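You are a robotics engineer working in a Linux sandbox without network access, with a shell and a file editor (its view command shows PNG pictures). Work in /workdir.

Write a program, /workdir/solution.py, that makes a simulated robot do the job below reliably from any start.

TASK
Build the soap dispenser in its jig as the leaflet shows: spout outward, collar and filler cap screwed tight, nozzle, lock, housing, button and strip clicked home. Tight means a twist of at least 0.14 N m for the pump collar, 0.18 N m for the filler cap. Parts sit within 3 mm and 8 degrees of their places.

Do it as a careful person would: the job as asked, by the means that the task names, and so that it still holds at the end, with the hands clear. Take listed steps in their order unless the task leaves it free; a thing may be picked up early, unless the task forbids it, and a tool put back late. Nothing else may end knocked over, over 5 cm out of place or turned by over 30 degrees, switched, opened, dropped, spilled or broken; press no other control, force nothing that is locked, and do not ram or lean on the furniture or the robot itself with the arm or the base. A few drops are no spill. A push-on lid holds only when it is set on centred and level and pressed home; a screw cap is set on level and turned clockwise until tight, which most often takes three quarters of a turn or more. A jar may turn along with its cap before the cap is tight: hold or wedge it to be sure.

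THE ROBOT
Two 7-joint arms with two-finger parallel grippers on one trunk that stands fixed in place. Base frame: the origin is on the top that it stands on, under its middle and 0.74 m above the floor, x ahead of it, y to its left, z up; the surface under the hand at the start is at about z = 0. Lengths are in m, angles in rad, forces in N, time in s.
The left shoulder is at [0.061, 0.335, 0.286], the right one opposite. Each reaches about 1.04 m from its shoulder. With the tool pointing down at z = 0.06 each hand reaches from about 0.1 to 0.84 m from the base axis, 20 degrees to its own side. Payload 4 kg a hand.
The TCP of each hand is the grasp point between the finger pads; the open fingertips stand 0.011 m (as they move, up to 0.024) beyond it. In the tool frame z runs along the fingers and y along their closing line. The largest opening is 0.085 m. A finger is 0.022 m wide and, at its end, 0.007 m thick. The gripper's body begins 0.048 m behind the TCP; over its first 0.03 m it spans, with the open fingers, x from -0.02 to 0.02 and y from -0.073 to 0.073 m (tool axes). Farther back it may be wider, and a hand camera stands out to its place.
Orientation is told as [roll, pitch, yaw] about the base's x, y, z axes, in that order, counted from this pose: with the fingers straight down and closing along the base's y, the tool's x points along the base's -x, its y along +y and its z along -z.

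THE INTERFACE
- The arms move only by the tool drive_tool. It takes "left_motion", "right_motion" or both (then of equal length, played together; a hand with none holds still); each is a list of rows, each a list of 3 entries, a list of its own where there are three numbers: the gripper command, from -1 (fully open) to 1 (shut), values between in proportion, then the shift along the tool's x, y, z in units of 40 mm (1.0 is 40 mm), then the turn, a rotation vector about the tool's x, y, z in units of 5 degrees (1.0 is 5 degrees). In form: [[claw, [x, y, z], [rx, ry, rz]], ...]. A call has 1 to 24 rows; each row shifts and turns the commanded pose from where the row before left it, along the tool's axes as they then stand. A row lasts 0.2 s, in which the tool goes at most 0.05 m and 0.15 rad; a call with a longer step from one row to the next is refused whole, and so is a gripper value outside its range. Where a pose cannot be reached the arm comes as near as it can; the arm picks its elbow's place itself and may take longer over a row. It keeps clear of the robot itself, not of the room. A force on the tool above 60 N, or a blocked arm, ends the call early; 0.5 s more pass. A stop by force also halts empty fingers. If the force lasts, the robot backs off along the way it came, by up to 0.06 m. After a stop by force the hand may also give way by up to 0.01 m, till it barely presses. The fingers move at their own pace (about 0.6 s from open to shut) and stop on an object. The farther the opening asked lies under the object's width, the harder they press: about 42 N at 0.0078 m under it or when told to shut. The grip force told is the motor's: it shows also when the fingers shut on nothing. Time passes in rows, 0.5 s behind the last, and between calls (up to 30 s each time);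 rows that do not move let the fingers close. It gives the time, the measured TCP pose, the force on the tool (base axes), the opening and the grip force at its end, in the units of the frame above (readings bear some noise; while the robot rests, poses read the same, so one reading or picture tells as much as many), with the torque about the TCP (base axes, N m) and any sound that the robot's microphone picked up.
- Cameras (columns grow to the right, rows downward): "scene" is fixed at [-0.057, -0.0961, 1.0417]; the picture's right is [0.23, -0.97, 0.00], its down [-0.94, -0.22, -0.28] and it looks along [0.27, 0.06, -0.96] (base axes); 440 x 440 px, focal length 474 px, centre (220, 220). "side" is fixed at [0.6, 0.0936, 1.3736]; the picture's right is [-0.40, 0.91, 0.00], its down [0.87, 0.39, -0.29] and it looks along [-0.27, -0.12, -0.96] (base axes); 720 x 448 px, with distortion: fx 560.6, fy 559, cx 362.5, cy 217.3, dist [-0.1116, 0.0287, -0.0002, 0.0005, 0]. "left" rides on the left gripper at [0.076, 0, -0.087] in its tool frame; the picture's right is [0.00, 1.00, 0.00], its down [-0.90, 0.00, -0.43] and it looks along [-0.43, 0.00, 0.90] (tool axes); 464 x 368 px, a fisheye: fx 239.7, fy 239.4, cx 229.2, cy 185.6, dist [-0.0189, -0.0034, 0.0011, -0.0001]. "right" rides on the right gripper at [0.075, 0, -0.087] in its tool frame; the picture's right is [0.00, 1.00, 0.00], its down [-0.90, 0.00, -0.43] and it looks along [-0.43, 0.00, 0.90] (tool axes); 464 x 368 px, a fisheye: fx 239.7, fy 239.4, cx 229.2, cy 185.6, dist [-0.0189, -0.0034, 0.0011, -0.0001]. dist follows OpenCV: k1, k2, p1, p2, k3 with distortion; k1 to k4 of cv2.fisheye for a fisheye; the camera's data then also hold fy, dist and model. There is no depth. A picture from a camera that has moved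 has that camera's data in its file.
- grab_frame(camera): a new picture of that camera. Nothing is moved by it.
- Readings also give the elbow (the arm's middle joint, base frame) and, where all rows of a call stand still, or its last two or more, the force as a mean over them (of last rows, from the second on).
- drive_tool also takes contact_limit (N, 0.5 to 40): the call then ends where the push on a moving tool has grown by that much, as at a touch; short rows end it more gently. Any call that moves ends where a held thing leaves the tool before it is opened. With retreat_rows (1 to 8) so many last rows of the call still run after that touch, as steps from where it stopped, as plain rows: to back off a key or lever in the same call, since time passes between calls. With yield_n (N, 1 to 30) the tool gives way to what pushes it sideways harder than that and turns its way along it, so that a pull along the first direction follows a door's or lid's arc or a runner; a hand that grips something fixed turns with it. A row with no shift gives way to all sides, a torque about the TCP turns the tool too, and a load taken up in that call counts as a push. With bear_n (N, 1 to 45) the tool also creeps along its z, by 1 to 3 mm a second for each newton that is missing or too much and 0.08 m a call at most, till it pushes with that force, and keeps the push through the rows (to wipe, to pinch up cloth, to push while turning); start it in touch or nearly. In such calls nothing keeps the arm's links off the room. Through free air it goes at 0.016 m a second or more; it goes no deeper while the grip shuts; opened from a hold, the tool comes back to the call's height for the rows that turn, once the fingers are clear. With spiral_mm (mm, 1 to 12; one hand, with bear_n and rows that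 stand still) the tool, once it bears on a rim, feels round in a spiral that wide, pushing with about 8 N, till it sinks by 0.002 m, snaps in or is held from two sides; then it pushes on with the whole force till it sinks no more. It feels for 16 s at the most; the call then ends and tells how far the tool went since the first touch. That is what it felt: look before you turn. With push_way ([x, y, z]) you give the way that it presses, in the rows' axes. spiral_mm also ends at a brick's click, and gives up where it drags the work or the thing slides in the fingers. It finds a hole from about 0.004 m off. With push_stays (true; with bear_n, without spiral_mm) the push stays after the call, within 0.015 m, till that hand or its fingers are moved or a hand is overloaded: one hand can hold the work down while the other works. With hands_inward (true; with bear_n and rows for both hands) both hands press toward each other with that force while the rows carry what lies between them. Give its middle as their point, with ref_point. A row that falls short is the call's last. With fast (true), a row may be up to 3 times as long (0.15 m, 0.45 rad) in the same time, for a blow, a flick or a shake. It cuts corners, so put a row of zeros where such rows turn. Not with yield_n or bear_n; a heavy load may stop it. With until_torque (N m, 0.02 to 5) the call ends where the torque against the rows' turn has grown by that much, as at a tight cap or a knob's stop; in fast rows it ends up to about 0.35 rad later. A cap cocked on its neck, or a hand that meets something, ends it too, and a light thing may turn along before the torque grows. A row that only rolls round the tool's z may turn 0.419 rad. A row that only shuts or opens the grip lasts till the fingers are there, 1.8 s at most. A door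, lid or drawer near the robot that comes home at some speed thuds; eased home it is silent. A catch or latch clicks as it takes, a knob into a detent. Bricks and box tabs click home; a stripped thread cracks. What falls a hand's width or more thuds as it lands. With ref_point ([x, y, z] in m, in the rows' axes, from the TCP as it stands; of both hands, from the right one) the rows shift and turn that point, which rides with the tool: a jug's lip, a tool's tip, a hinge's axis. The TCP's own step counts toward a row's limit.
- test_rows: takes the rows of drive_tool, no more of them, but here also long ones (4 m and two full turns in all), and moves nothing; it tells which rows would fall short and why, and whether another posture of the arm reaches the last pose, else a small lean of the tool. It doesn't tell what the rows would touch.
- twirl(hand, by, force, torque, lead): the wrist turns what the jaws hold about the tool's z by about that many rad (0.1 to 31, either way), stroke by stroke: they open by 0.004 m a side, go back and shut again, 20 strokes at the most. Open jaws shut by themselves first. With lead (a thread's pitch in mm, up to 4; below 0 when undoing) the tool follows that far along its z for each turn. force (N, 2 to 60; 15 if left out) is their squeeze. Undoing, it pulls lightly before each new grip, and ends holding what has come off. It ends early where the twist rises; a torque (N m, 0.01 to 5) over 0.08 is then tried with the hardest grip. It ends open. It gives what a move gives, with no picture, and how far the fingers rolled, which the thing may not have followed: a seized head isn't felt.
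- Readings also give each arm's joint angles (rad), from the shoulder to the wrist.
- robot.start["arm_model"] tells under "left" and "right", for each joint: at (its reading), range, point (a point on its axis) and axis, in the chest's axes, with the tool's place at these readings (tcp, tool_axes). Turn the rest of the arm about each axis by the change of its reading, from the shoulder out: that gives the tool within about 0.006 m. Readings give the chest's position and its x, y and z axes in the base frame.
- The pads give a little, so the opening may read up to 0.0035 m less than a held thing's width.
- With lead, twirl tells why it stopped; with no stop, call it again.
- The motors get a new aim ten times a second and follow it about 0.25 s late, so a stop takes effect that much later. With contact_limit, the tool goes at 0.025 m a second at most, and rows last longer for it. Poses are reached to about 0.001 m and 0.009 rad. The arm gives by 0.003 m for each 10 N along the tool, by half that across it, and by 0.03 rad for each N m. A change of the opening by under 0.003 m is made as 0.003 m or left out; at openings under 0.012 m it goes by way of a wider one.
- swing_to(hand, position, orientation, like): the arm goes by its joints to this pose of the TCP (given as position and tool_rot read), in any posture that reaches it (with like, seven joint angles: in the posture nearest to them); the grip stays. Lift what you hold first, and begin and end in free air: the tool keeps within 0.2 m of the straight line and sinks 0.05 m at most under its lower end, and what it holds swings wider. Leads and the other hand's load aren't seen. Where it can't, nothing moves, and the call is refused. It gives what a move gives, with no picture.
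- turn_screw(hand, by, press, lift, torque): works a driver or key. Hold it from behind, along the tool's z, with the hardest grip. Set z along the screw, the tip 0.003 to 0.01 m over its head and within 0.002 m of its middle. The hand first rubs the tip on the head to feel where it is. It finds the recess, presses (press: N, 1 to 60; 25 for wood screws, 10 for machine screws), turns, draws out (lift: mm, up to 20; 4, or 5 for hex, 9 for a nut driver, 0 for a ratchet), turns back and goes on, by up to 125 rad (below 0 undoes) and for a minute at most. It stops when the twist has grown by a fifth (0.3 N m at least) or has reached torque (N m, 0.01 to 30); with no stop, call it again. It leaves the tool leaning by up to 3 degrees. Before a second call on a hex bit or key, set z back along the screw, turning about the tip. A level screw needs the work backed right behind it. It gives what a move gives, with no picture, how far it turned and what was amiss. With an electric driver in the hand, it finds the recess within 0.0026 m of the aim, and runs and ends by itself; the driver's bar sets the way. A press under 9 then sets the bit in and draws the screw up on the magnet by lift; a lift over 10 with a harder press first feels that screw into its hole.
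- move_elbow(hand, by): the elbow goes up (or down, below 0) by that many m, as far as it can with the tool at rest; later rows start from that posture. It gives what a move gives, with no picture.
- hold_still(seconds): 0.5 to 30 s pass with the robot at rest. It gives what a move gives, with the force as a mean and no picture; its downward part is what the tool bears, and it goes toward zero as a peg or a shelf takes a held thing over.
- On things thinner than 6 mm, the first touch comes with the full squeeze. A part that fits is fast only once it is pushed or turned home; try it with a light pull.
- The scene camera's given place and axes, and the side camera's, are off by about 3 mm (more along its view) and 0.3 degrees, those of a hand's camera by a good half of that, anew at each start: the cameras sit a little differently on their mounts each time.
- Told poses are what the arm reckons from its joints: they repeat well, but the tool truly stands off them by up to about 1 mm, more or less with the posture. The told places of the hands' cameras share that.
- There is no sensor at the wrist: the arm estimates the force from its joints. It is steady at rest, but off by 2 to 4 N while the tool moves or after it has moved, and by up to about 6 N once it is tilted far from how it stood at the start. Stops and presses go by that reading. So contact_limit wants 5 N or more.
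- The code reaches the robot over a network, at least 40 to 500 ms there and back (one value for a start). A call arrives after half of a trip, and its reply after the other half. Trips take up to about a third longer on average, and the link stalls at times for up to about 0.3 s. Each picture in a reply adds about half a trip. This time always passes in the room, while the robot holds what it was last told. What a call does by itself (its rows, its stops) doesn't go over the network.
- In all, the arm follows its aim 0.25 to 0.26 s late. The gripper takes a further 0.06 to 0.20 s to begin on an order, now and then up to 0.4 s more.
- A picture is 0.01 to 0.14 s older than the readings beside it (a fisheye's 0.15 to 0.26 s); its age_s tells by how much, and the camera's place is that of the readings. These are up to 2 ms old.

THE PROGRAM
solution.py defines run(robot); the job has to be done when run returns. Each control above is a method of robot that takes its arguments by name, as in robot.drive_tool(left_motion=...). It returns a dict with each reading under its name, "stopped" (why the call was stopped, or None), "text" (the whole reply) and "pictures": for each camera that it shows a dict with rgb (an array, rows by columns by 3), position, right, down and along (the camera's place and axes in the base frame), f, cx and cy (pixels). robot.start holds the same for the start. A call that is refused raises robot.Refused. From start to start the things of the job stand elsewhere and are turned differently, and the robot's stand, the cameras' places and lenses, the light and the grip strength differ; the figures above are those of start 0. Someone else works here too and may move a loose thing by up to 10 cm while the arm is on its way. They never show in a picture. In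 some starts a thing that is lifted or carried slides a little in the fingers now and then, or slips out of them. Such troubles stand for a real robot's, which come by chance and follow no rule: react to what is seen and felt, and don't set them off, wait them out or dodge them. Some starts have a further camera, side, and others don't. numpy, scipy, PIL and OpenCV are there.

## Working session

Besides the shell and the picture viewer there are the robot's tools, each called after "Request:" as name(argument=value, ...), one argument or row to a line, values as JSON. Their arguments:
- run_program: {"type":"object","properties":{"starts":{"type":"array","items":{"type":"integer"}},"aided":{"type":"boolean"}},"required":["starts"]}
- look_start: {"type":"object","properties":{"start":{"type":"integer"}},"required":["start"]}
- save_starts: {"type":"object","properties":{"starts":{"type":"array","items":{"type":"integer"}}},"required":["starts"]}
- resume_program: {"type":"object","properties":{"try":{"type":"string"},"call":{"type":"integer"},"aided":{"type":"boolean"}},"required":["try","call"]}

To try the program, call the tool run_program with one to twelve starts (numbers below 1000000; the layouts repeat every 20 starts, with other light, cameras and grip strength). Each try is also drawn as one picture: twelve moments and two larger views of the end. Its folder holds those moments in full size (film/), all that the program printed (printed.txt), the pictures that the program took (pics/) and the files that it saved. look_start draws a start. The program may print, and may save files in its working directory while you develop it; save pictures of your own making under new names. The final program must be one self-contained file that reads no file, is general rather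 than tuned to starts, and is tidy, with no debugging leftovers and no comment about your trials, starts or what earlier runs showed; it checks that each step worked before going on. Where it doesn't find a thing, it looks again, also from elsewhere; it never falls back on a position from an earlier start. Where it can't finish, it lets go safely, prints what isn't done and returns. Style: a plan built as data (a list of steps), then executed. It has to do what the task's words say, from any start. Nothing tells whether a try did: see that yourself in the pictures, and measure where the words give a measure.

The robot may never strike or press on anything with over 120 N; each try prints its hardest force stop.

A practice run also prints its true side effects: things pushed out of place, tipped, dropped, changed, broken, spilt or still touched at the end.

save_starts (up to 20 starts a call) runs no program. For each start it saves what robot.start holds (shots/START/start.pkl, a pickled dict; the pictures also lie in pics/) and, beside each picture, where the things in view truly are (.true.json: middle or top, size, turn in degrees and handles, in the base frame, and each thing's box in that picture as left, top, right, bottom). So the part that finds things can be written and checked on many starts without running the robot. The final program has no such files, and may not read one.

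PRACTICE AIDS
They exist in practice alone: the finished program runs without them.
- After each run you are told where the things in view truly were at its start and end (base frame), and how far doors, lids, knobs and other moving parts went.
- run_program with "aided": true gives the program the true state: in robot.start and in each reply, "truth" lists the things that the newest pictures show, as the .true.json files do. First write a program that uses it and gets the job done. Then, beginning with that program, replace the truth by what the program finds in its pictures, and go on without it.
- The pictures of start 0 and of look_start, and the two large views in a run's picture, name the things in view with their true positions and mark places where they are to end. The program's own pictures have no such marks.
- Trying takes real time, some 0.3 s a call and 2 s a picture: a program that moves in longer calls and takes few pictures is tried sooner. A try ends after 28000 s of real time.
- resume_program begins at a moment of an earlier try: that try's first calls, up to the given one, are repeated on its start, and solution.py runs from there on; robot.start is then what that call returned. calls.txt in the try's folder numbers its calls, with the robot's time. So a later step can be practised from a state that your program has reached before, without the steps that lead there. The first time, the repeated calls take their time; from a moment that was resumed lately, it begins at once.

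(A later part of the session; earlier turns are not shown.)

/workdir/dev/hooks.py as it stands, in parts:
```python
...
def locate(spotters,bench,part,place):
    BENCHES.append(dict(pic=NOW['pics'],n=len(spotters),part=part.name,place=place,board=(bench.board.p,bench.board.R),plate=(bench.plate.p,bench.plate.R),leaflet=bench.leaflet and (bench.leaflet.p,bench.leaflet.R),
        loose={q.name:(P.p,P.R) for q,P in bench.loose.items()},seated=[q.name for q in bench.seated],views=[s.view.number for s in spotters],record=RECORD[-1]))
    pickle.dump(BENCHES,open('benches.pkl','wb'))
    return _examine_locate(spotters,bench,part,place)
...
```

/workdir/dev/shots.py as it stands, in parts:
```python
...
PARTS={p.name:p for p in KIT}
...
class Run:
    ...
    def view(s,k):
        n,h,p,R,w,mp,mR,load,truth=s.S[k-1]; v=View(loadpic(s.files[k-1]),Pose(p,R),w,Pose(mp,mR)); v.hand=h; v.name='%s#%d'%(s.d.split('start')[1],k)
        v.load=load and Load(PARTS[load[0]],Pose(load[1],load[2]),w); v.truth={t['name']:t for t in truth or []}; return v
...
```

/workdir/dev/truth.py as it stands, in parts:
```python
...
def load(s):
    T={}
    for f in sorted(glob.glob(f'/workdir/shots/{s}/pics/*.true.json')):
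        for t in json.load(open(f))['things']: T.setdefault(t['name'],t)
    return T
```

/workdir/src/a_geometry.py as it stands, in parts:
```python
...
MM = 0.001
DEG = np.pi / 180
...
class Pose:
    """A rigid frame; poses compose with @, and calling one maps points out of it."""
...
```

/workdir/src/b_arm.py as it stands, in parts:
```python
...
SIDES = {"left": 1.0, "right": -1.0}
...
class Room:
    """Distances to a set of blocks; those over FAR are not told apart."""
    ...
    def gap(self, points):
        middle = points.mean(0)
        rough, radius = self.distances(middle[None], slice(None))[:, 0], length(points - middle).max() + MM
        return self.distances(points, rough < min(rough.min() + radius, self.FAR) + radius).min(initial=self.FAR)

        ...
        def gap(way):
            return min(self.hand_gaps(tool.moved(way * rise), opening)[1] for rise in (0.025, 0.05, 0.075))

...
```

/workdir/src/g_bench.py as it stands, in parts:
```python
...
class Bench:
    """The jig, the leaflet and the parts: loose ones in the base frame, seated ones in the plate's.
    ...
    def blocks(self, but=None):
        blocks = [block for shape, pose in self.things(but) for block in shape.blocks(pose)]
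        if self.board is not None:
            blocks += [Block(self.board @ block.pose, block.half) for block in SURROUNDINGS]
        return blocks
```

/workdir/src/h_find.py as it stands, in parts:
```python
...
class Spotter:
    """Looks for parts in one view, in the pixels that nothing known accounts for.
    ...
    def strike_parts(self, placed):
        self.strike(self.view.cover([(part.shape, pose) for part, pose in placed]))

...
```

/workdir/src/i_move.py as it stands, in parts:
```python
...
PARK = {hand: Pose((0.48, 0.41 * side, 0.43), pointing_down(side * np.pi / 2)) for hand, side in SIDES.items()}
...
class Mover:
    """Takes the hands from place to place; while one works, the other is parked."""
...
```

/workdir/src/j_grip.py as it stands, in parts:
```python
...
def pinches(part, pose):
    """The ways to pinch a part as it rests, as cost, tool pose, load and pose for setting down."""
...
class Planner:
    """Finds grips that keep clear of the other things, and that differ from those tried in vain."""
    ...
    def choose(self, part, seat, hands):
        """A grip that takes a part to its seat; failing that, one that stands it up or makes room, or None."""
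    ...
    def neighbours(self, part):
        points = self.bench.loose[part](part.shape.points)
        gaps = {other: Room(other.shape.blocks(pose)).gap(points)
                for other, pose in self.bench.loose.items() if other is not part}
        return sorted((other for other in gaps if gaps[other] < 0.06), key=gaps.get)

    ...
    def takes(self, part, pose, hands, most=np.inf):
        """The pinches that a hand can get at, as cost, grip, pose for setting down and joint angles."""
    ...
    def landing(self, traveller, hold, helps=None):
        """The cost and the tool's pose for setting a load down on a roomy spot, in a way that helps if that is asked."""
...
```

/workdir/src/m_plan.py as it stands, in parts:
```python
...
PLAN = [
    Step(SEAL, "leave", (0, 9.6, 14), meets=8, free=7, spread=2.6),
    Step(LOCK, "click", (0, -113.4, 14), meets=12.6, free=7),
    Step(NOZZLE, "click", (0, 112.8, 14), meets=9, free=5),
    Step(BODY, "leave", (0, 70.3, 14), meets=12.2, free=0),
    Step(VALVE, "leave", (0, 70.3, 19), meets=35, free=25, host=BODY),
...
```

```bash
cd /workdir; cat /tmp/loc.py; cat dev/vis.py | head -40; cat dev/truthpose.py; cat dev/mock.py | head -120
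```

```text
import sys,time
exec(open('/workdir/dev/shots.py').read())
_s=open('/workdir/dev/truthpose.py').read(); exec(_s[_s.index('def true_pose'):])
tiles=[]
for d in sys.argv[1].split(','):
    r=Run(d); B=Bench(); B.board=B.plate=r.jig()
    for st in PLAN[:3]: B.seated[st.part]=st.seat
    for k,t in r.find('DROPPED'):
        name=t[8:t.index(' ref')]; ref,now=map(int,re.findall(r'(?:ref|now) (\d+)',t))
        if len(sys.argv)>2 and name.split()[1] not in sys.argv[2:]: continue
        V=[r.view(j) for j in (now,now+1,now+2,now+3)]; part=PARTS[name]
        T=V[0].truth.get(name) or V[1].truth[name]; c=np.array(T['centre'])
        sp=[Spotter(V[0],B,r.view(ref))]+[Spotter(v,B) for v in V[1:]]
        t0=time.time(); F=locate(sp,B,part,c*[1,1,0]+[0.008,-0.006,0.015]); dt=time.time()-t0
        m,P=F[0]
        print(d[-2:],name.split()[1],'t%.1f'%dt,'err',np.round((P(part.shape.middle)-c)/MM,1),'tilt %s'%T['tilt'],' '.join('%.2f:%.0f'%(m,P.tilt/DEG) for m,P in F[:5]))
        for v,s in zip(V,sp):
            import copy; u=copy.copy(v); u.image=np.dstack([(s.marks+1)*127]*3); tiles.append(crop(u,c,20+0.6*part.shape.size.max()/v.pixel_size(c),160))
            tr=Tracing(v,P,[(part.shape,Pose())],B.fixtures()); tiles.append(crop(v,c,20+0.6*part.shape.size.max()/v.pixel_size(c),160,v.project(P(tr.points))))
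show(tiles,8)
import glob,json,os,sys
sys.path.insert(0,'/workdir/dev')
for _f in sorted(glob.glob('/workdir/src/*.py')): exec(compile(open(_f).read(),_f,'exec'))
from cam import loadpic,save,grid
np.set_printoptions(suppress=True,precision=2,linewidth=170)
def nominal(hand):
    d=loadpic(f'/workdir/shots/18/pics/000_{hand}.png'); import pickle; st=pickle.load(open('/workdir/shots/18/start.pkl','rb'))
    tool=Pose(st[hand+'_position'],Rotation.from_euler('xyz',st[hand+'_tool_rot']).as_matrix()@DOWN_FRAME)
    return tool.inv()@Pose(d['position'],np.stack([d[k] for k in('right','down','along')],1))
NOM={h:nominal(h) for h in SIDES}
def pic(run,n): return glob.glob('/workdir/runs/%03d*/pics/%03d_[lr]*.png'%(run,n))[0]
def view(f,opening=0.085,mount=None):
    d=loadpic(f); h='left' if 'left' in f[-10:] else 'right'
    told=Pose(d['position'],np.stack([d[k] for k in('right','down','along')],1))
    v=View(d,told@NOM[h].inv(),opening,(mount or {}).get(h,Pose())); v.hand=h; v.name=f.split('/')[-3][:3]+'/'+f.split('/')[-1][:-4]; return v
def draw(v,pix,k=3,crop=None,col=None):
    im=cv2.resize((255*(v.image/255)**0.8).astype(np.uint8),None,fx=k,fy=k,interpolation=cv2.INTER_CUBIC)
    m=cv2.resize(v.open.astype(np.uint8),None,fx=k,fy=k,interpolation=cv2.INTER_NEAREST); im[cv2.morphologyEx(m,cv2.MORPH_GRADIENT,np.ones((2,2),np.uint8))>0]=(0,200,255)
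    for j,u in enumerate(pix): cv2.circle(im,(int(round((u[0]+.5)*k-.5)),int(round((u[1]+.5)*k-.5))),1,(255,0,0) if col is None else col[j],-1)
    if crop is not None:
        c,r=crop; im=cv2.getRectSubPix(im,(int(2*r*k),int(2*r*k)),(float(int(c[0]*k)),float(int(c[1]*k))))
    cv2.putText(im,getattr(v,'name',''),(4,12),0,0.45,(255,255,0)); return im
def twist(x): return Pose(x[:3],rot_about(x[3:6]))
def level(P,x): return Pose(P.p+[x[0],x[1],0],rot_z(x[2])@P.R)
import pickle, time
np.set_printoptions(suppress=True,linewidth=200)
LOG=open('log.txt','a')
def log(*a):
    print(*[np.round(x,4) if isinstance(x,np.ndarray) else (round(float(x),4) if isinstance(x,float) else x) for x in a],file=LOG,flush=True)
def true_pose(t):
    PARTS={p.name:p for p in KIT}
    n=t['name']; c=np.array(t['centre']); yaw=t['yaw']*DEG
    if n=='leaflet': return Pose(c*[1,1,0],rot_z(yaw+np.pi/2))@Pose([-0.097,0,0])
    if n=='back plate': return Pose(c*[1,1,0],rot_z(yaw+np.pi/2))
    sh=PARTS[n].shape; R=rot_z(yaw+np.pi/2)
    if t['tilt']>45: R=rot_z(yaw-(np.pi/2 if n=='soap nozzle' else np.pi))@rot_y(t['tilt']*DEG)@rot_z(np.pi if n=='soap nozzle' else 0)
    return Pose(c-R@sh.middle,R)
"""Kinematic mock: runs planner and mover on true layouts without pictures."""
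import pickle,os,sys,time,glob
D=os.environ.get('MK','/tmp/mk'); os.makedirs(D,exist_ok=True); os.chdir(D); open('log.txt','w')
sys.path.insert(0,'/workdir/dev'); from truth import load
for f in sorted(glob.glob('/workdir/src/*.py'))+['/workdir/dev/hooks.py']: exec(compile(open(f).read(),f,'exec'))
_s=open('/workdir/dev/truthpose.py').read(); exec(_s[_s.index('def true_pose'):])
JIGS=eval(open('/workdir/dev/jigs.txt').read()) if os.path.exists('/workdir/dev/jigs.txt') else {}
class R:
    class Refused(Exception): pass
    def __init__(s,S):
        s.start=pickle.load(open(f'/workdir/shots/{S}/start.pkl','rb')); s.r=dict(s.start); s.r['text']=''; s.r['stopped']=None
    def swing_to(s,hand,position,orientation,like):
        s.r[hand+'_position']=position; s.r[hand+'_tool_rot']=orientation; s.r[hand+'_joint angles']=like; s.r['t']+=4; return s.r
    def test_rows(s,**k):
        assert all(0<len(v)<=24 for v in k.values()),[len(v) for v in k.values()]; return {'text':'every row is in reach'}
    def drive_tool(s,**k):
        for h in SIDES:
            for c,d,t in k.get(h+'_motion',[]):
                assert np.linalg.norm(d)<=1.25 and np.linalg.norm(t)*np.pi/36<=0.15,(d,t)
                M=Rotation.from_euler('xyz',s.r[h+'_tool_rot']).as_matrix()@DOWN_FRAME
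                s.r[h+'_position']=np.array(s.r[h+'_position'])+M@d*0.04; M=M@rot_about(np.array(t)*np.pi/36); s.r[h+'_tool_rot']=Rotation.from_matrix(M@DOWN_FRAME).as_euler('xyz')
                q=inverse(h,Pose(s.r[h+'_position'],M)); s.r['t']+=0.2
                if 1: s.r[h+'_joint angles']=q
                w=(1-c)/2*0.085; s.r[h+'_width']=max(w,W[0]); s.r[h+'_gripper_force']=20.*(w<W[0])
        s.r['t']+=0.7
        return s.r
    def twirl(s,**k): return {**s.r,'stopped':'twist','fingers rolled':18}
    def hold_still(s,**k): return s.r
W=[0]; ATTEMPTS=1
def layout(S,rng=None):
    T=load(S); names={p.name:p for p in KIT}
    J=true_pose(T['back plate']) if 'back plate' in T else Pose([*JIGS[S],0])
    L=true_pose(T['leaflet']) if 'leaflet' in T else Pose(J.p+[0.178,0,0])
    loose={names[n]:true_pose(t) for n,t in T.items() if n in names}
    for p,P in loose.items():
        if p is NOZZLE: P=Pose(P(p.shape.middle),P.R@rot_z(0))@Pose(-p.shape.middle)
        loose[p]=P.raised(-P(p.shape.points)[:,2].min())
    return J,L,loose
def bearings(self):
    self.survey(); b=self.bench; b.board,b.leaflet,b.loose=layout(S); b.plate=b.board
    for hand in reversed(SIDES):
        n=len(self.rolled(self.mover.take(hand),CLOSE_HEIGHT,(-10,75,160,245)))
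        if n<4: print('rolls',hand,n)
    self.record=self.view_jig(); assert len(self.record)==2
def inspect(self,arm,part,yaw):
    self.overhead(arm,self.bench.loose[part](part.shape.middle),yaw,0.11); return True
Scout.get_bearings=bearings; Scout.inspect=inspect; Arm.look=lambda s:type('V',(),{'tool':s.pose,'opening':s.width})
in_hand=lambda v,l,a,b:(l,1); spun=lambda v,b,l:l
Scout.seat=lambda s,v,st,o:s.bench.plate@st.seat; Scout.in_place=lambda *a:True
Scout.search=lambda *a,**k:False
_press=Worker.press
def press(s,arm,home): arm.clicked=True
Worker.press=press
_pick=Worker.pick
def pick(s,arm,grip):
    W[0]=grip.load.width; p=grip.load.part; room=s.mover.room(arm.hand,p)
    g=min(room.hand_gaps(grip.tool,grip.opening)[0],room.hand_gaps(grip.tool,W[0])[0])
    if grip.landing or g<0.006: OUT.append('%s:%s%s g%.0f'%(p.name.split()[1],arm.hand[0],' L%.0f/%.0f'%(np.arccos(-grip.tool.R[2,2])/DEG,np.arccos(-grip.landing.R[2,2])/DEG) if grip.landing else '',g/MM))
    _pick(s,arm,grip)
Worker.pick=pick
if __name__=='__main__':
  for S in map(int,sys.argv[1:]):
    try: layout(S)
    except KeyError: continue
    OUT=[]; t0=time.time(); r=R(S); NOW['n']=0; print('==',S,end=' '); run(r); print('   t %.0f calls %d cpu %.0f'%(r.r['t'],NOW['n'],time.time()-t0),'; '.join(OUT))
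```

```bash
cd /workdir; cat src/b_arm.py src/c_drive.py src/d_shapes.py
```

```text
# ---------------------------------------------------------------- the arms and the room

SIDES = {"left": 1.0, "right": -1.0}
SHOULDER = np.array([0.06, 0.33, 0.2857])
UPPER_ARM, FOREARM, HAND = 0.4209, 0.3145, 0.3095
JOINT_LOW = np.array([-2.85, -2.0, -1.0, 0.29, -1.5, -0.5, -2.85])
JOINT_HIGH = np.array([2.85, 2.0, 1.0, 2.49, 1.5, 1.94, 2.85])
WRIST_BEND = 0.3
FULL_OPENING = 0.085
TURN_STEP = 0.14


def other_hand(hand):
    return "left" if hand == "right" else "right"


def forward(hand, q):
    """The tool's pose and the places of shoulder, elbow and wrist. The arms are mirror images."""
    mirror = np.diag([1, SIDES[hand], 1])
    upper = rot_z(-q[0]) @ rot_y(q[1])
    fore = upper @ rot_z(q[2]) @ rot_y(q[3])
    elbow = SHOULDER + upper[:, 2] * UPPER_ARM
    wrist = elbow + fore[:, 2] * FOREARM
    tool = fore @ rot_z(q[4]) @ rot_y(q[5]) @ rot_z(q[6] + np.pi)
    return (Pose(mirror @ (wrist + tool[:, 2] * HAND), mirror @ tool @ mirror),
            np.array([SHOULDER, elbow, wrist]) @ mirror)


def inverse(hand, pose):
    """Joint angles for a pose, with the elbow straight over the line from shoulder to wrist."""
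    mirror = np.diag([1, SIDES[hand], 1])
    tool = mirror @ pose.R @ mirror
    reach = mirror @ pose.p - tool[:, 2] * HAND - SHOULDER
    q1 = -np.arctan2(reach[1], reach[0])
    q4 = np.arccos(np.clip((reach @ reach - UPPER_ARM ** 2 - FOREARM ** 2) / (2 * UPPER_ARM * FOREARM), -1, 1))
    q2 = np.arctan2(length(reach[:2]), reach[2]) - np.arctan2(FOREARM * np.sin(q4), UPPER_ARM + FOREARM * np.cos(q4))
    wrist = (rot_z(-q1) @ rot_y(q2 + q4)).T @ tool
    q5 = wrap(np.arctan2(wrist[1, 2], wrist[0, 2]), np.pi)
    q6 = np.arctan2(wrist[:2, 2] @ [np.cos(q5), np.sin(q5)], wrist[2, 2])
    roll = (rot_z(q5) @ rot_y(q6)).T @ wrist
    return np.array([q1, q2, 0.0, q4, q5, q6, wrap(np.arctan2(roll[1, 0], roll[0, 0]) - np.pi)])


def tip_depth(opening):
    """How far the fingertips stand beyond the TCP."""
    return 0.011 + 0.05715 * (np.sqrt(1 - (opening / 0.1143 - 0.103) ** 2) - 0.767)


def lattice(x, y, z, gap):
    axes = [np.linspace(a, b, max(2, int(np.ceil((b - a) / gap)) + 1)) for a, b in (x, y, z)]
    return np.stack(np.meshgrid(*axes), -1).reshape(-1, 3)


@lru_cache(maxsize=64)
def hand_shape(opening):
    """Points on the fingers, and on the rest of the hand, in the tool frame."""
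    y, tip = opening / 2, tip_depth(opening)
    finger = np.vstack([lattice((-0.011, 0.011), (y, y + 0.007), (tip - 0.038, tip), 0.0056),
                        lattice((-0.007, 0.007), (y + 0.012, y + 0.013), (tip - 0.038, tip - 0.007), 0.008)])
    link = np.vstack([lattice((-0.018, 0.018), (y, y + 0.031), (tip - 0.056, tip - 0.044), 0.016),
                      lattice((-0.02, 0.02), (0.0, 0.072), (-0.095, -0.062), 0.02)])
    body = np.vstack([link, link * [1, -1, 1],
                      lattice((-0.056, 0.04), (-0.036, 0.036), (-0.16, -0.085), 0.026),
                      lattice((0.06, 0.09), (-0.02, 0.02), (-0.115, -0.086), 0.02),
                      lattice((0.09, 0.1), (-0.02, 0.02), (-0.115, -0.1), 0.02),
                      lattice((0.04, 0.088), (-0.046, 0.046), (-0.2, -0.157), 0.031),
                      lattice((-0.04, 0.04), (-0.04, 0.04), (-0.34, -0.19), 0.04)])
    return np.vstack([finger, finger * [1, -1, 1]]), body


def limb_points(joints):
    shares = np.linspace(0, 1, 7)[:, None]
    return np.vstack([joints[0] + shares[3:] * (joints[1] - joints[0]),
                      joints[1] + shares * (joints[2] - joints[1])])


@dataclass
class Block:
    """An obstacle: a box whose upright edges may be rounded."""
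    pose: Pose
    half: tuple
    radius: float = 0.0


def upright_block(x, y, z, radius=0.0):
    low, high = np.array([x, y, z], float).T
    return Block(Pose((low + high) / 2), (high - low) / 2, radius)


def arm_blocks(hand, q):
    tool, joints = forward(hand, q)
    blocks = [Block(tool @ Pose((0.02, 0, -0.16)), (0.082, 0.075, 0.185))]
    for a, b in zip(joints, joints[1:]):
        z = unit(b - a)
        x = unit(np.cross(z, [0.1, 1, 0]))
        blocks.append(Block(Pose((a + b) / 2, np.stack([x, np.cross(z, x), z], 1)),
                            (0.06, 0.06, length(b - a) / 2 + 0.05), 0.06))
    return blocks


class Room:
    """Distances to a set of blocks; those over FAR are not told apart."""
    FAR = 0.12

    def __init__(self, blocks):
        self.centres = np.array([b.pose.p for b in blocks])
        self.axes = np.array([b.pose.R for b in blocks])
        self.radii = np.array([b.radius for b in blocks])
        self.cores = np.array([b.half for b in blocks]) - self.radii[:, None] * [1, 1, 0]

    def distances(self, points, among):
        q = np.abs((points[None] - self.centres[among, None]) @ self.axes[among]) - self.cores[among, None]
        side = (np.hypot(np.maximum(q[..., 0], 0), np.maximum(q[..., 1], 0))
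                + np.minimum(np.maximum(q[..., 0], q[..., 1]), 0) - self.radii[among, None])
        return np.hypot(np.maximum(side, 0), np.maximum(q[..., 2], 0)) + np.minimum(np.maximum(side, q[..., 2]), 0)

    def gap(self, points):
        middle = points.mean(0)
        rough, radius = self.distances(middle[None], slice(None))[:, 0], length(points - middle).max() + MM
        return self.distances(points, rough < min(rough.min() + radius, self.FAR) + radius).min(initial=self.FAR)

    def hand_gaps(self, tool, opening):
        """The gaps of the fingers and of the rest of the hand."""
        return [self.gap(tool(points)) for points in hand_shape(round(opening, 3))]

    def way_out(self, tool, opening):
        """The shift for each metre that a hand rises from a pose: straight up or, under an overhang, backward."""
        def gap(way):
            return min(self.hand_gaps(tool.moved(way * rise), opening)[1] for rise in (0.025, 0.05, 0.075))

        if gap(UP) > min(0.016, self.hand_gaps(tool, opening)[1] - MM):
            return UP
        return max((UP, tool.R[:, 2] / min(tool.R[2, 2], -0.4)), key=gap)

    def posture(self, hand, poses, joints=7):
        """The joint angles for poses that follow each other, if so many joints stay in range and the limbs clear."""
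        qs = np.array([inverse(hand, pose) for pose in poses])
        fits = (qs > JOINT_LOW) & (qs < JOINT_HIGH) & (abs(np.diff(qs, axis=0, prepend=qs[:1])) < 1.2)
        if fits[:, :joints].all() and all(self.gap(limb_points(forward(hand, q)[1])) > 0.075 for q in qs):
            return list(qs)
        return None


def joint_path(hand, start, goal, q_start, q_goal, step):
    """Poses from start to goal as an even turn of all joints gives them, but at an even climb."""
    def pose_at(share):
        tool = forward(hand, q_start + share * (q_goal - q_start))[0]
        tool.p[2] = start.p[2] + share * (goal.p[2] - start.p[2])
        return tool

    poses = [pose_at(share) for share in np.linspace(0, 1, 9)]
    pace = max(max(length(b.p - a.p) / step, a.angle_to(b) / TURN_STEP)
               for a, b in zip(poses, poses[1:]))
    return [pose_at(share) for share in np.linspace(0, 1, int(8.4 * pace) + 2)[1:-1]] + [goal]


# ---------------------------------------------------------------- driving

STILL = [0.0, 0.0, 0.0]


class Slipped(Trouble):
    """The part has left the fingers."""


class OutOfReach(Trouble):
    """The arm could not follow its rows, or found no way for a swing."""


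class Arm:
    """One arm: keeps its commanded pose and turns poses into rows."""

    def __init__(self, rig, hand):
        self.rig, self.hand = rig, hand
        self.claw = -1.0
        self.aim = self.pose
        self.mount = Pose()
        self.load = None
        self.clicked = False

    def reading(self, name):
        return self.rig.readings[f"{self.hand}_{name}"]

    @property
    def pose(self):
        turn = Rotation.from_euler("xyz", self.reading("tool_rot")).as_matrix()
        return Pose(self.reading("position"), turn @ DOWN_FRAME)

    @property
    def joints(self):
        return np.array(self.reading("joint angles"))

    @property
    def width(self):
        return self.reading("width")

    @property
    def force(self):
        return np.array(self.reading("wrist_force"))

    @property
    def holds(self):
        return self.reading("gripper_force") > 0.5 and self.width > 0.003

    def grips(self, width):
        return self.holds and abs(self.width - width) < 0.0028

    def rows(self, path, step, turn_step=TURN_STEP):
        rows = []
        for start, goal in zip([self.aim] + path, path):
            turn = turn_vector(start.R.T @ goal.R)
            n = max(1, int(np.ceil(max(length(goal.p - start.p) / step, length(turn) / turn_step))))
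            shift = (goal.p - start.p) / n
            rows += [[self.claw, ((start.R @ rot_about(turn * i / n)).T @ shift / 0.04).tolist(),
                      (turn / n / (5 * DEG)).tolist()] for i in range(n)]
        return rows

    def drive(self, rows, goal, **options):
        for done in range(0, len(rows), 24):
            reply = self.rig.call("drive_tool", **{f"{self.hand}_motion": rows[done:done + 24]}, **options)
            self.clicked |= "snap" in reply["text"]
            self.check(reply)
            if "out of reach" in reply["text"]:
                self.aim = self.pose
                raise OutOfReach(f"the {self.hand} arm fell short")
        self.aim = goal

    def check(self, reply):
        if reply["stopped"]:
            self.aim = self.pose
            if "left the tool" in reply["stopped"]:
                raise Slipped("it slipped in the fingers")
            raise Trouble(f"the {self.hand} arm was stopped: {reply['stopped']}")

    def go(self, *path, step=0.04, **options):
        """Goes straight from pose to pose, by so much a row."""
        rows = [row for row in self.rows(list(path), step, 1.06 * TURN_STEP) if np.abs(row[1:]).max() > 1e-6]
        self.drive(rows, path[-1], **options)

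    def in_reach(self, path):
        waypoints = path[::-1 - len(path) // 20][::-1]
        reply = self.rig.call("test_rows", **{f"{self.hand}_motion": self.rows(waypoints, 9.0, 9.0)})
        return "every row is in reach" in reply["text"]

    def swing(self, goal, joints):
        angles = Rotation.from_matrix(goal.R @ DOWN_FRAME).as_euler("xyz")
        self.check(self.rig.call("swing_to", hand=self.hand, position=goal.p.tolist(),
                                 orientation=angles.tolist(), like=joints.tolist()))
        self.aim = goal

    def jaws(self, opening):
        self.claw = float(np.clip(1 - 2 * opening / FULL_OPENING, -1, 1))
        self.drive([[self.claw, STILL, STILL]], self.aim)

    def rest(self):
        self.rig.call("hold_still", seconds=0.5)

    def look(self):
        self.rest()
        picture = self.rig.call("grab_frame", camera=self.hand)["pictures"][self.hand]
        return View(picture, self.pose, self.width, self.mount)


class Rig:
    """The robot with its newest readings."""

    def __init__(self, robot):
        self.robot = robot
        self.readings = dict(robot.start)
        self.arms = {hand: Arm(self, hand) for hand in SIDES}

    def call(self, control, **arguments):
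        try:
            reply = getattr(self.robot, control)(**arguments)
        except self.robot.Refused as refusal:
            raise OutOfReach(f"{control} was refused: {refusal}") from None
        self.readings.update(reply)
        return reply


# ---------------------------------------------------------------- shapes

CORNERS = np.array([(1, 1), (-1, 1), (-1, -1), (1, -1)])


class Solid:
    """A section of (radius, height) corners, in mm, swept round an axis or round a rectangle."""
    GRAIN = 0.1 * MM

    def __init__(self, section, at=(0, 0, 0), box=None, turn=None):
        self.section = np.array(section, float) * MM
        self.pose = Pose(np.array(at, float) * MM, turn)
        self.box = None if box is None else np.array(box, float) * MM
        half = self.section[:, 0].max() + (np.zeros(2) if box is None else self.box)
        self.low = np.r_[-half, self.section[:, 1].min()]
        self.high = np.r_[half, self.section[:, 1].max()]

    @cached_property
    def filled(self):
        """The section as a raster, drawn in a little so that the solid does not hide its own surface."""
        cells = np.round((self.section - [0, self.low[2]]) / self.GRAIN).astype(np.int32) + [0, 4]
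        cells[cells[:, 0] == 0, 0] = -9
        filled = np.zeros(cells.max(0)[::-1] + 4, np.uint8)
        cv2.fillPoly(filled, [cells], 1)
        return cv2.erode(filled, np.ones((5, 5), np.uint8)) > 0

    def contains(self, points):
        x, y, z = np.moveaxis(points, -1, 0)
        radius = np.hypot(x, y) if self.box is None else np.maximum(abs(x) - self.box[0], abs(y) - self.box[1])
        rows, columns = self.filled.shape
        return self.filled[np.clip((z - self.low[2]) / self.GRAIN + 4.5, 0, rows - 1).astype(int),
                           np.clip(radius / self.GRAIN + 0.5, 0, columns - 1).astype(int)]

    def hides(self, points, eye):
        way = eye - points + 1e-9
        a, b = (self.low - points) / way, (self.high - points) / way
        enter, leave = np.minimum(a, b).max(1).clip(0, 1), np.maximum(a, b).min(1).clip(0, 1)
        hit = enter < leave
        shares = enter[hit, None] + (leave - enter)[hit, None] * np.linspace(0, 1, 40) ** 1.5
        hit[hit] = self.contains(points[hit, None] + shares[..., None] * way[hit, None]).any(1)
        return hit

    def ring(self, radius, height, count=20):
        if self.box is not None:
            return np.c_[CORNERS * (self.box + radius), np.full(4, height)]
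        angles = np.arange(count) * 2 * np.pi / count
        return np.stack([radius * np.cos(angles), radius * np.sin(angles), np.full(count, height)], 1)

    def bands(self):
        """The lower and upper ring of each stretch of the outer wall."""
        return [self.pose([self.ring(*a), self.ring(*b)])
                for a, b in zip(self.section, self.section[1:]) if b[1] > a[1]]

    def blocks(self):
        """A block for each stretch of the outer wall; an open box has one for each of its sides."""
        bore = self.section[:, 0].min()
        for (r, z), (r2, z2) in zip(self.section, self.section[1:]):
            r, middle = max(r, r2), self.pose @ Pose(UP * (z + z2) / 2)
            if z2 <= z:
                continue
            if self.box is None:
                yield Block(middle, (r, r, (z2 - z) / 2), r)
            elif bore == 0:
                yield Block(middle, (*self.box + r, (z2 - z) / 2))
            else:
                for way, side in product(np.eye(2), (1, -1)):
                    yield Block(middle @ Pose([*side * way * (self.box + (r + bore) / 2), 0]),
                                (*np.where(way, (r - bore) / 2, self.box + r), (z2 - z) / 2))

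    def edges(self, eye, gap):
        """Points on the creases, and on the outline as seen from eye, with their directions."""
        found = []

        def line(a, b):
            count = int(length(b - a) / gap + 0.3)
            shares = (np.arange(count)[:, None] + 0.5) / max(count, 1)
            found.append((a + shares * (b - a), np.tile(unit(b - a), (count, 1))))

        for (r, z), (r2, z2) in zip(self.section, np.roll(self.section, -1, 0)):
            if r == 0:
                continue
            if self.box is not None:
                here, there = self.ring(r, z), self.ring(r2, z2)
                for k in range(4):
                    line(here[k], here[k - 1])
                    if z != z2:
                        line(here[k], there[k])
                continue
            points = self.ring(r, z, max(10, int(2 * np.pi * r / gap)))
            found.append((points, unit(np.cross(UP, points))))
            cosine = (r + (eye[2] - z) * (r2 - r) / (z2 - z)) / length(eye[:2]) if z2 > z else 1.0
            for side in (-1, 1) if abs(cosine) < 1 else ():
                out = rot_z(np.arctan2(eye[1], eye[0]) + side * np.arccos(cosine))[:, 0]
                line(out * r + UP * z, out * r2 + UP * z2)
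        return np.vstack([f[0] for f in found]), np.vstack([f[1] for f in found])


def post(radius, low, high, bore=0.0, **where):
    return Solid([(bore, low), (radius, low), (radius, high), (bore, high)], **where)


def brick(half_x, half_y, low, high, at=(0, 0, 0), turn=None):
    least = min(half_x, half_y)
    return post(least, low, high, at=at, box=(half_x - least, half_y - least), turn=turn)


class Shape:
    """Solids that move together."""

    def __init__(self, *solids):
        self.solids = solids
        self.bands = [band for solid in solids for band in solid.bands()]
        self.points = np.vstack([band.reshape(-1, 3) for band in self.bands])
        self.breaks = np.cumsum([band.size // 3 for band in self.bands])[:-1]
        self.low, self.high = self.points.min(0), self.points.max(0)
        self.middle, self.size = (self.low + self.high) / 2, self.high - self.low

    @cached_property
    def faces(self):
        """Polygons that enclose the shape, with points along their sides, as a fisheye bends them."""
        faces = []
        for band in self.bands:
            low, high = band[:, ::1 + band.shape[1] // 20]
            faces += [low, high] + [np.array([low[k - 1], low[k], high[k], high[k - 1]]) for k in range(len(low))]
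        return [np.linspace(face, np.roll(face, -1, 0), 8, False, axis=1).reshape(-1, 3) for face in faces]

    def blocks(self, pose):
        return [Block(pose @ block.pose, block.half, block.radius) for solid in self.solids for block in solid.blocks()]

    def hides(self, points, eye):
        frames = [solid.pose.inv() for solid in self.solids]
        return np.any([solid.hides(frame(points), frame(eye)) for solid, frame in zip(self.solids, frames)], 0)

    def edges(self, eye, gap):
        found = [(solid.pose, *solid.edges(solid.pose.inv()(eye), gap)) for solid in self.solids]
        return np.vstack([pose(p) for pose, p, _ in found]), np.vstack([t @ pose.R.T for pose, _, t in found])


def finger_shape(opening):
    """What the hand's own camera sees of the hand, in the tool frame."""
    y, tip = opening / 2 / MM, tip_depth(opening) / MM
    pieces = [(11, 3.6, tip - 38, tip, y + 3.6), (7.5, 3.5, tip - 38, tip - 6, y + 10.2),
              (14, 12, tip - 62, tip - 37, y + 11), (19, 40, tip - 75, tip - 48, y + 37)]
    return Shape(brick(38, 45, -100, -72),
                 *[brick(dx, dy, low, high, (0, side * at, 0)) for dx, dy, low, high, at in pieces for side in (-1, 1)])
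```

```bash
cd /workdir; cat > dev/case.py <<'EOF'
exec(open('/workdir/dev/shots.py').read())
import time,sys
class FakeArm:
    def __init__(s,h): s.aim=PARK[h]
class FakeRig: arms={h:FakeArm(h) for h in SIDES}
def cases(d):
    f='/workdir/runs/'+d+'/benches.pkl'
    return pickle.load(open(f,'rb')) if os.path.exists(f) else []
def bench_of(c):
    B=Bench(); B.board=Pose(*c['board']); B.plate=Pose(*c['plate']); B.leaflet=c['leaflet'] and Pose(*c['leaflet'])
    B.loose={PARTS[n]:Pose(*P) for n,P in c['loose'].items()}
    B.seated={st.part:st.seat for st in PLAN if st.part.name in c['seated']}
    return B
def spotters_of(r,c,B):
    V=[r.view(k) for k in c['views']]; nj=len(V)-3
    sp=[Spotter(v,B,r.view(c['record'][i]) if i<nj else None) for i,v in enumerate(V)]
    for s in sp: s.strike_parts(B.loose.items())
    return sp
def truth_of(sp,name):
    return next((s.view.truth[name] for s in sp[::-1] if name in s.view.truth),None)
def seat_of(B,part): return B.plate@next(st.seat for st in PLAN if st.part is part)
def describe(g):
    return g and '%s %s %s lean %.0f w %.1f'%(g.load.part.name,g.hand,'direct' if g.landing is None else 'land tilt %.0f'%((g.landing@g.load.pose).tilt/DEG),180-g.tool.tilt/DEG,g.load.width/MM)
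EOF
cat > /tmp/c1.py <<'EOF'
exec(open('/workdir/dev/case.py').read())
for a in sys.argv[1:]:
    d,pic=a.split(':'); r=Run(d); c=next(c for c in cases(d) if c['pic']==int(pic)); B=bench_of(c); part=PARTS[c['part']]
    sp=spotters_of(r,c,B); F=locate(sp,B,part,c['place']); P=F[0][1]; B.loose[part]=P
    print(a,part.name,'rel',(P.p-B.board.p)/MM,'abs',P.p,'tilt',P.tilt/DEG,'axes z',P.R[2])
    pl=Planner(Mover(FakeRig,B))
    room=pl.mover.room('left',but=part); print('  gap',room.gap(P(part.shape.points))/MM,[(o.name,round(Room(o.shape.blocks(B.loose[o])).gap(P(part.shape.points))/MM)) for o in pl.neighbours(part)])
    ps=list(pinches(part,P)); print('  pinches',len(ps),'with hold',sum(p[3] is not None for p in ps),'righting',sum(p[3] is not None and p[0]<8 for p in ps))
    from collections import Counter
    print('  ',Counter((round(p[2].width/MM),round(180-p[1].tilt/DEG),p[0]<8,p[3] is not None) for p in ps))
    tk=list(pl.takes(part,P,SIDES)); print('  takes',len(tk),Counter((round(t[1].load.width/MM),t[1].hand,round(180-t[1].tool.tilt/DEG),round(t[0])) for t in tk))
    t0=time.time(); print('  ',describe(pl.choose(part,seat_of(B,part),SIDES)),time.time()-t0)
EOF
python3 /tmp/c1.py 026_start4:40 026_start7:43 026_start7:57 026_start11:53 026_start13:66 026_start18:69 026_start2:47
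```

```text
026_start4:40 soap nozzle rel [ 43.93 178.31   7.33] abs [0.46 0.26 0.01] tilt 82.72181166039104 axes z [ 0.96 -0.25  0.13]
  gap 9.726240965235522 [('pump body', 26)]
  pinches 24 with hold 24 righting 0
   Counter({(25, 20, np.False_, True): 8, (25, 0, np.False_, True): 6, (25, 35, np.False_, True): 4, (25, 45, np.False_, True): 4, (25, 55, np.False_, True): 2})
  takes 23 Counter({(25, 'left', 20, 10): 8, (25, 'left', 0, 10): 4, (25, 'right', 20, 11): 4, (25, 'left', 0, 9): 2, (25, 'left', 35, 10): 1, (25, 'right', 35, 11): 1, (25, 'left', 45, 11): 1, (25, 'left', 35, 11): 1, (25, 'right', 35, 12): 1})
   pump body left land tilt 0 lean 0 w 33.9 21.816165447235107
026_start7:43 soap nozzle rel [-131.36  142.09    9.18] abs [0.28 0.17 0.01] tilt 88.77244259944669 axes z [-0.95 -0.33  0.02]
  gap 47.51020492476039 []
  pinches 24 with hold 24 righting 0
   Counter({(25, 20, np.False_, True): 8, (25, 0, np.False_, True): 6, (25, 35, np.False_, True): 4, (25, 45, np.False_, True): 4, (25, 55, np.False_, True): 2})
  takes 23 Counter({(25, 'left', 0, 10): 4, (25, 'left', 20, 9): 4, (25, 'left', 20, 10): 4, (25, 'right', 0, 10): 3, (25, 'left', 0, 9): 2, (25, 'right', 20, 11): 2, (25, 'right', 20, 10): 1, (25, 'right', 35, 13): 1, (25, 'left', 35, 10): 1, (25, 'left', 45, 11): 1})
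   None 17.65855121612549
026_start7:57 soap nozzle rel [108.73  50.29  10.07] abs [0.52 0.08 0.01] tilt 91.20623522873898 axes z [-0.94 -0.33 -0.02]
  gap 45.100855052261984 []
  pinches 28 with hold 28 righting 0
   Counter({(25, 20, np.False_, True): 12, (25, 0, np.False_, True): 6, (25, 35, np.False_, True): 4, (25, 45, np.False_, True): 4, (25, 55, np.False_, True): 2})
  takes 27 Counter({(25, 'left', 0, 9): 6, (25, 'right', 20, 10): 6, (25, 'left', 20, 10): 6, (25, 'left', 20, 9): 3, (25, 'right', 0, 10): 2, (25, 'left', 35, 10): 2, (25, 'right', 0, 9): 1, (25, 'left', 45, 11): 1})
   None 18.78122854232788
026_start11:53 soap nozzle rel [-92.7  135.88   8.86] abs [0.32 0.12 0.01] tilt 88.31458321804767 axes z [-0.95 -0.32  0.03]
  gap 28.19660782769451 []
  pinches 24 with hold 24 righting 0
   Counter({(25, 20, np.False_, True): 8, (25, 0, np.False_, True): 6, (25, 35, np.False_, True): 4, (25, 45, np.False_, True): 4, (25, 55, np.False_, True): 2})
  takes 30 Counter({(25, 'right', 20, 10): 8, (25, 'left', 0, 9): 6, (25, 'right', 0, 10): 6, (25, 'right', 35, 10): 4, (25, 'right', 45, 11): 1, (25, 'left', 20, 9): 1, (25, 'left', 20, 10): 1, (25, 'left', 35, 10): 1, (25, 'left', 45, 11): 1, (25, 'right', 45, 12): 1})
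   None 25.52768349647522
026_start13:66 soap nozzle rel [101.74 169.07   7.72] abs [0.52 0.25 0.01] tilt 85.09987855611722 axes z [ 0.95 -0.31  0.09]
  gap 44.9302383012337 []
  pinches 24 with hold 24 righting 0
   Counter({(25, 20, np.False_, True): 8, (25, 0, np.False_, True): 6, (25, 35, np.False_, True): 4, (25, 45, np.False_, True): 4, (25, 55, np.False_, True): 2})
  takes 10 Counter({(25, 'left', 0, 9): 6, (25, 'left', 20, 10): 4})
   None 7.108898162841797
026_start18:69 check valve rel [ 93.4 -48.    9.9] abs [ 0.46 -0.02  0.01] tilt 107.92063627658264 axes z [ 0.    0.95 -0.31]
  gap 20.669213601059035 []
  pinches 70 with hold 64 righting 0
   Counter({(17, 20, np.False_, True): 16, (8, 0, np.False_, True): 12, (17, 0, np.False_, True): 12, (17, 35, np.False_, True): 8, (17, 45, np.False_, True): 8, (8, 20, np.False_, True): 4, (17, 45, np.True_, False): 4, (17, 55, np.False_, True): 4, (17, 55, np.True_, False): 2})
  takes 74 Counter({(17, 'right', 0, 10): 12, (17, 'right', 20, 11): 8, (17, 'right', 20, 10): 8, (17, 'left', 0, 10): 6, (8, 'right', 0, 11): 4, (8, 'right', 0, 19): 4, (8, 'right', 0, 13): 4, (8, 'right', 20, 12): 4, (17, 'left', 20, 12): 4, (17, 'left', 20, 10): 4, (8, 'left', 0, 11): 2, (8, 'left', 0, 19): 2, (8, 'left', 0, 13): 2, (8, 'left', 20, 12): 2, (17, 'left', 35, 16): 2, (17, 'right', 35, 13): 2, (17, 'right', 35, 11): 2, (17, 'right', 45, 12): 2})
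   None 29.20746922492981
026_start2:47 soap nozzle rel [ 26.67 309.26   7.68] abs [0.39 0.29 0.01] tilt 82.62711559874656 axes z [ 0.93 -0.36  0.13]
  gap 12.014187236115497 [('push button', 12)]
  pinches 24 with hold 24 righting 0
   Counter({(25, 20, np.False_, True): 8, (25, 0, np.False_, True): 6, (25, 35, np.False_, True): 4, (25, 45, np.False_, True): 4, (25, 55, np.False_, True): 2})
  takes 26 Counter({(25, 'left', 20, 10): 8, (25, 'left', 0, 10): 4, (25, 'right', 20, 11): 4, (25, 'left', 35, 10): 4, (25, 'left', 0, 9): 2, (25, 'right', 35, 11): 2, (25, 'left', 45, 11): 2})
   push button left land tilt 0 lean 0 w 43.5 24.612788677215576
```

```bash
cd /workdir; cat > /tmp/r1.py <<'EOF'
import pickle,glob,collections,numpy as np
C=collections.defaultdict(collections.Counter)
for f in sorted(glob.glob('runs/02[2-6]*/shots.pkl')):
    try: S=pickle.load(open(f,'rb'))
    except Exception as e: continue
    seen=set()
    for s in S:
        load=s[7] and s[7][0]
        for t in s[8] or []:
            if t['name']==load or 'tilt' not in t: continue
            k=(t['name'],t['tilt'],int(round(t['centre'][2]*1000)))
            if k not in seen: seen.add(k); C[k[0]][k[1:]]+=1
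for n,c in C.items(): print(n,sorted(c.items()))
EOF
python3 /tmp/r1.py; cat src/a_geometry.py | sed -n 1,117p
```

```text
pump body [((0, 20), 28), ((0, 34), 18), ((58, 39), 1), ((90, 17), 2), ((180, 20), 1)]
check valve [((0, 11), 28), ((0, 29), 17), ((1, 11), 3), ((2, 11), 2), ((3, 11), 2), ((4, 11), 1), ((7, 11), 1), ((100, 21), 1), ((104, 20), 1), ((105, 6), 2), ((105, 20), 1)]
pump spring [((0, 11), 28), ((0, 33), 16), ((1, 11), 5), ((19, 34), 1), ((82, 31), 1), ((90, 8), 2), ((179, 11), 1), ((180, 11), 1), ((180, 33), 1)]
blue piston [((0, 20), 28), ((0, 63), 16), ((1, 20), 6), ((52, 34), 1), ((54, 34), 1), ((55, 31), 1), ((55, 34), 1), ((77, 12), 1), ((99, 7), 3)]
tank seal [((0, 5), 28), ((0, 19), 25), ((0, 45), 1), ((1, 5), 3), ((1, 6), 2), ((2, 5), 1), ((2, 6), 2), ((3, 45), 1), ((22, 23), 1), ((90, 11), 2), ((179, 5), 2), ((180, 5), 2), ((180, 19), 2)]
soap tank [((0, 28), 28), ((0, 52), 14), ((69, 57), 1), ((90, 25), 1), ((90, 62), 1), ((90, 63), 1)]
filler sieve [((0, 11), 28), ((0, 77), 14), ((1, 11), 4), ((76, 11), 2)]
pump collar [((0, 7), 28), ((0, 50), 15), ((9, 42), 1), ((11, 42), 1), ((15, 41), 1), ((90, 16), 1)]
soap nozzle [((0, 13), 21), ((0, 26), 4), ((0, 27), 11), ((1, 13), 1), ((1, 26), 2), ((1, 27), 13), ((1, 28), 1), ((2, 27), 3), ((4, 27), 1), ((54, 407), 1), ((89, 20), 1), ((90, 6), 28), ((90, 8), 1), ((90, 9), 1), ((90, 12), 1), ((90, 19), 1), ((90, 20), 1)]
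lock barrel [((0, 16), 26), ((0, 30), 4), ((0, 31), 1), ((1, 16), 6), ((1, 30), 12), ((1, 31), 3), ((2, 16), 1), ((2, 30), 8), ((2, 31), 1), ((3, 30), 6), ((3, 31), 1), ((4, 31), 1), ((66, 405), 1), ((86, 9), 28), ((180, 16), 2)]
pump housing [((0, 24), 28), ((0, 38), 15), ((1, 25), 1), ((7, 66), 1), ((7, 67), 1), ((41, 59), 1)]
push button [((0, 8), 28), ((0, 80), 15), ((84, 22), 1), ((180, 8), 1)]
filler cap [((0, 9), 28), ((0, 81), 14), ((89, 18), 2)]
front strip [((0, 6), 28), ((0, 70), 14), ((90, 14), 1), ((90, 36), 1), ((180, 6), 1)]
leaflet [((0, 133), 28)]
pressure gauge [((0, 26), 28)]
mesh strainer [((0, 10), 28)]
hose tail [((0, 20), 28)]
back plate [((0, 24), 28)]
"""Builds the soap dispenser in its jig, in the order of the leaflet."""
from dataclasses import dataclass, field
from functools import cached_property, lru_cache
from itertools import islice, product

import cv2
import numpy as np
from scipy.optimize import linear_sum_assignment
from scipy.spatial.transform import Rotation

MM = 0.001
DEG = np.pi / 180
UP = np.array([0.0, 0.0, 1.0])
DOWN_FRAME = np.diag([-1.0, 1.0, -1.0])


class Trouble(Exception):
    """A step did not work out."""


def first(option):
    return option[0]


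# ---------------------------------------------------------------- geometry

def rot_x(a):
    c, s = np.cos(a), np.sin(a)
    return np.array([[1.0, 0, 0], [0, c, -s], [0, s, c]])


def rot_y(a):
    c, s = np.cos(a), np.sin(a)
    return np.array([[c, 0, s], [0, 1.0, 0], [-s, 0, c]])


def rot_z(a):
    c, s = np.cos(a), np.sin(a)
    return np.array([[c, -s, 0], [s, c, 0], [0, 0, 1.0]])


def rot_about(vector):
    return cv2.Rodrigues(np.asarray(vector, float))[0]


def turn_vector(matrix):
    return Rotation.from_matrix(matrix).as_rotvec()


def wrap(angle, period=2 * np.pi):
    return (angle + period / 2) % period - period / 2


def length(v):
    return np.linalg.norm(v, axis=-1)


def unit(v):
    return v / (length(v)[..., None] + 1e-12)


class Pose:
    """A rigid frame; poses compose with @, and calling one maps points out of it."""

    def __init__(self, p=(0, 0, 0), R=None):
        self.p = np.array(p, float)
        self.R = np.eye(3) if R is None else np.array(R, float)

    def __matmul__(self, other):
        return Pose(self(other.p), self.R @ other.R)

    def __call__(self, points):
        return np.asarray(points, float) @ self.R.T + self.p

    def inv(self):
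        return Pose(-self.p @ self.R, self.R.T)

    def moved(self, shift):
        return Pose(self.p + shift, self.R)

    def raised(self, height):
        return self.moved(UP * height)

    def changed(self, values):
        """Shifted along its own axes by the first three values, and turned about them by the last three."""
        return self @ Pose(values[:3], rot_about(values[3:]))

    def at_least(self, height):
        return self.raised(max(0.0, height - self.p[2]))

    def towards(self, other, share):
        turn = rot_about(turn_vector(self.R.T @ other.R) * share)
        return Pose(self.p + (other.p - self.p) * share, self.R @ turn)

    def steps_to(self, other, count):
        return [self.towards(other, share) for share in np.linspace(0, 1, count + 1)[1:]]

    def angle_to(self, other):
        return np.arccos(np.clip((np.sum(self.R * other.R) - 1) / 2, -1, 1))

    @property
    def yaw(self):
        return np.arctan2(-self.R[0, 1], self.R[1, 1])

    @property
    def tilt(self):
        return np.arccos(np.clip(self.R[2, 2], -1, 1))


def play(x=0, y=0, z=0, roll=0, pitch=0, yaw=0):
    """Values for Pose.changed, from mm and degrees."""
    return np.array([x * MM, y * MM, z * MM, roll * DEG, pitch * DEG, yaw * DEG])


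def pointing_down(yaw, lean=0.0):
    """Tool axes for fingers that point down, leant about their closing line."""
    return rot_z(yaw) @ rot_y(lean) @ DOWN_FRAME
```

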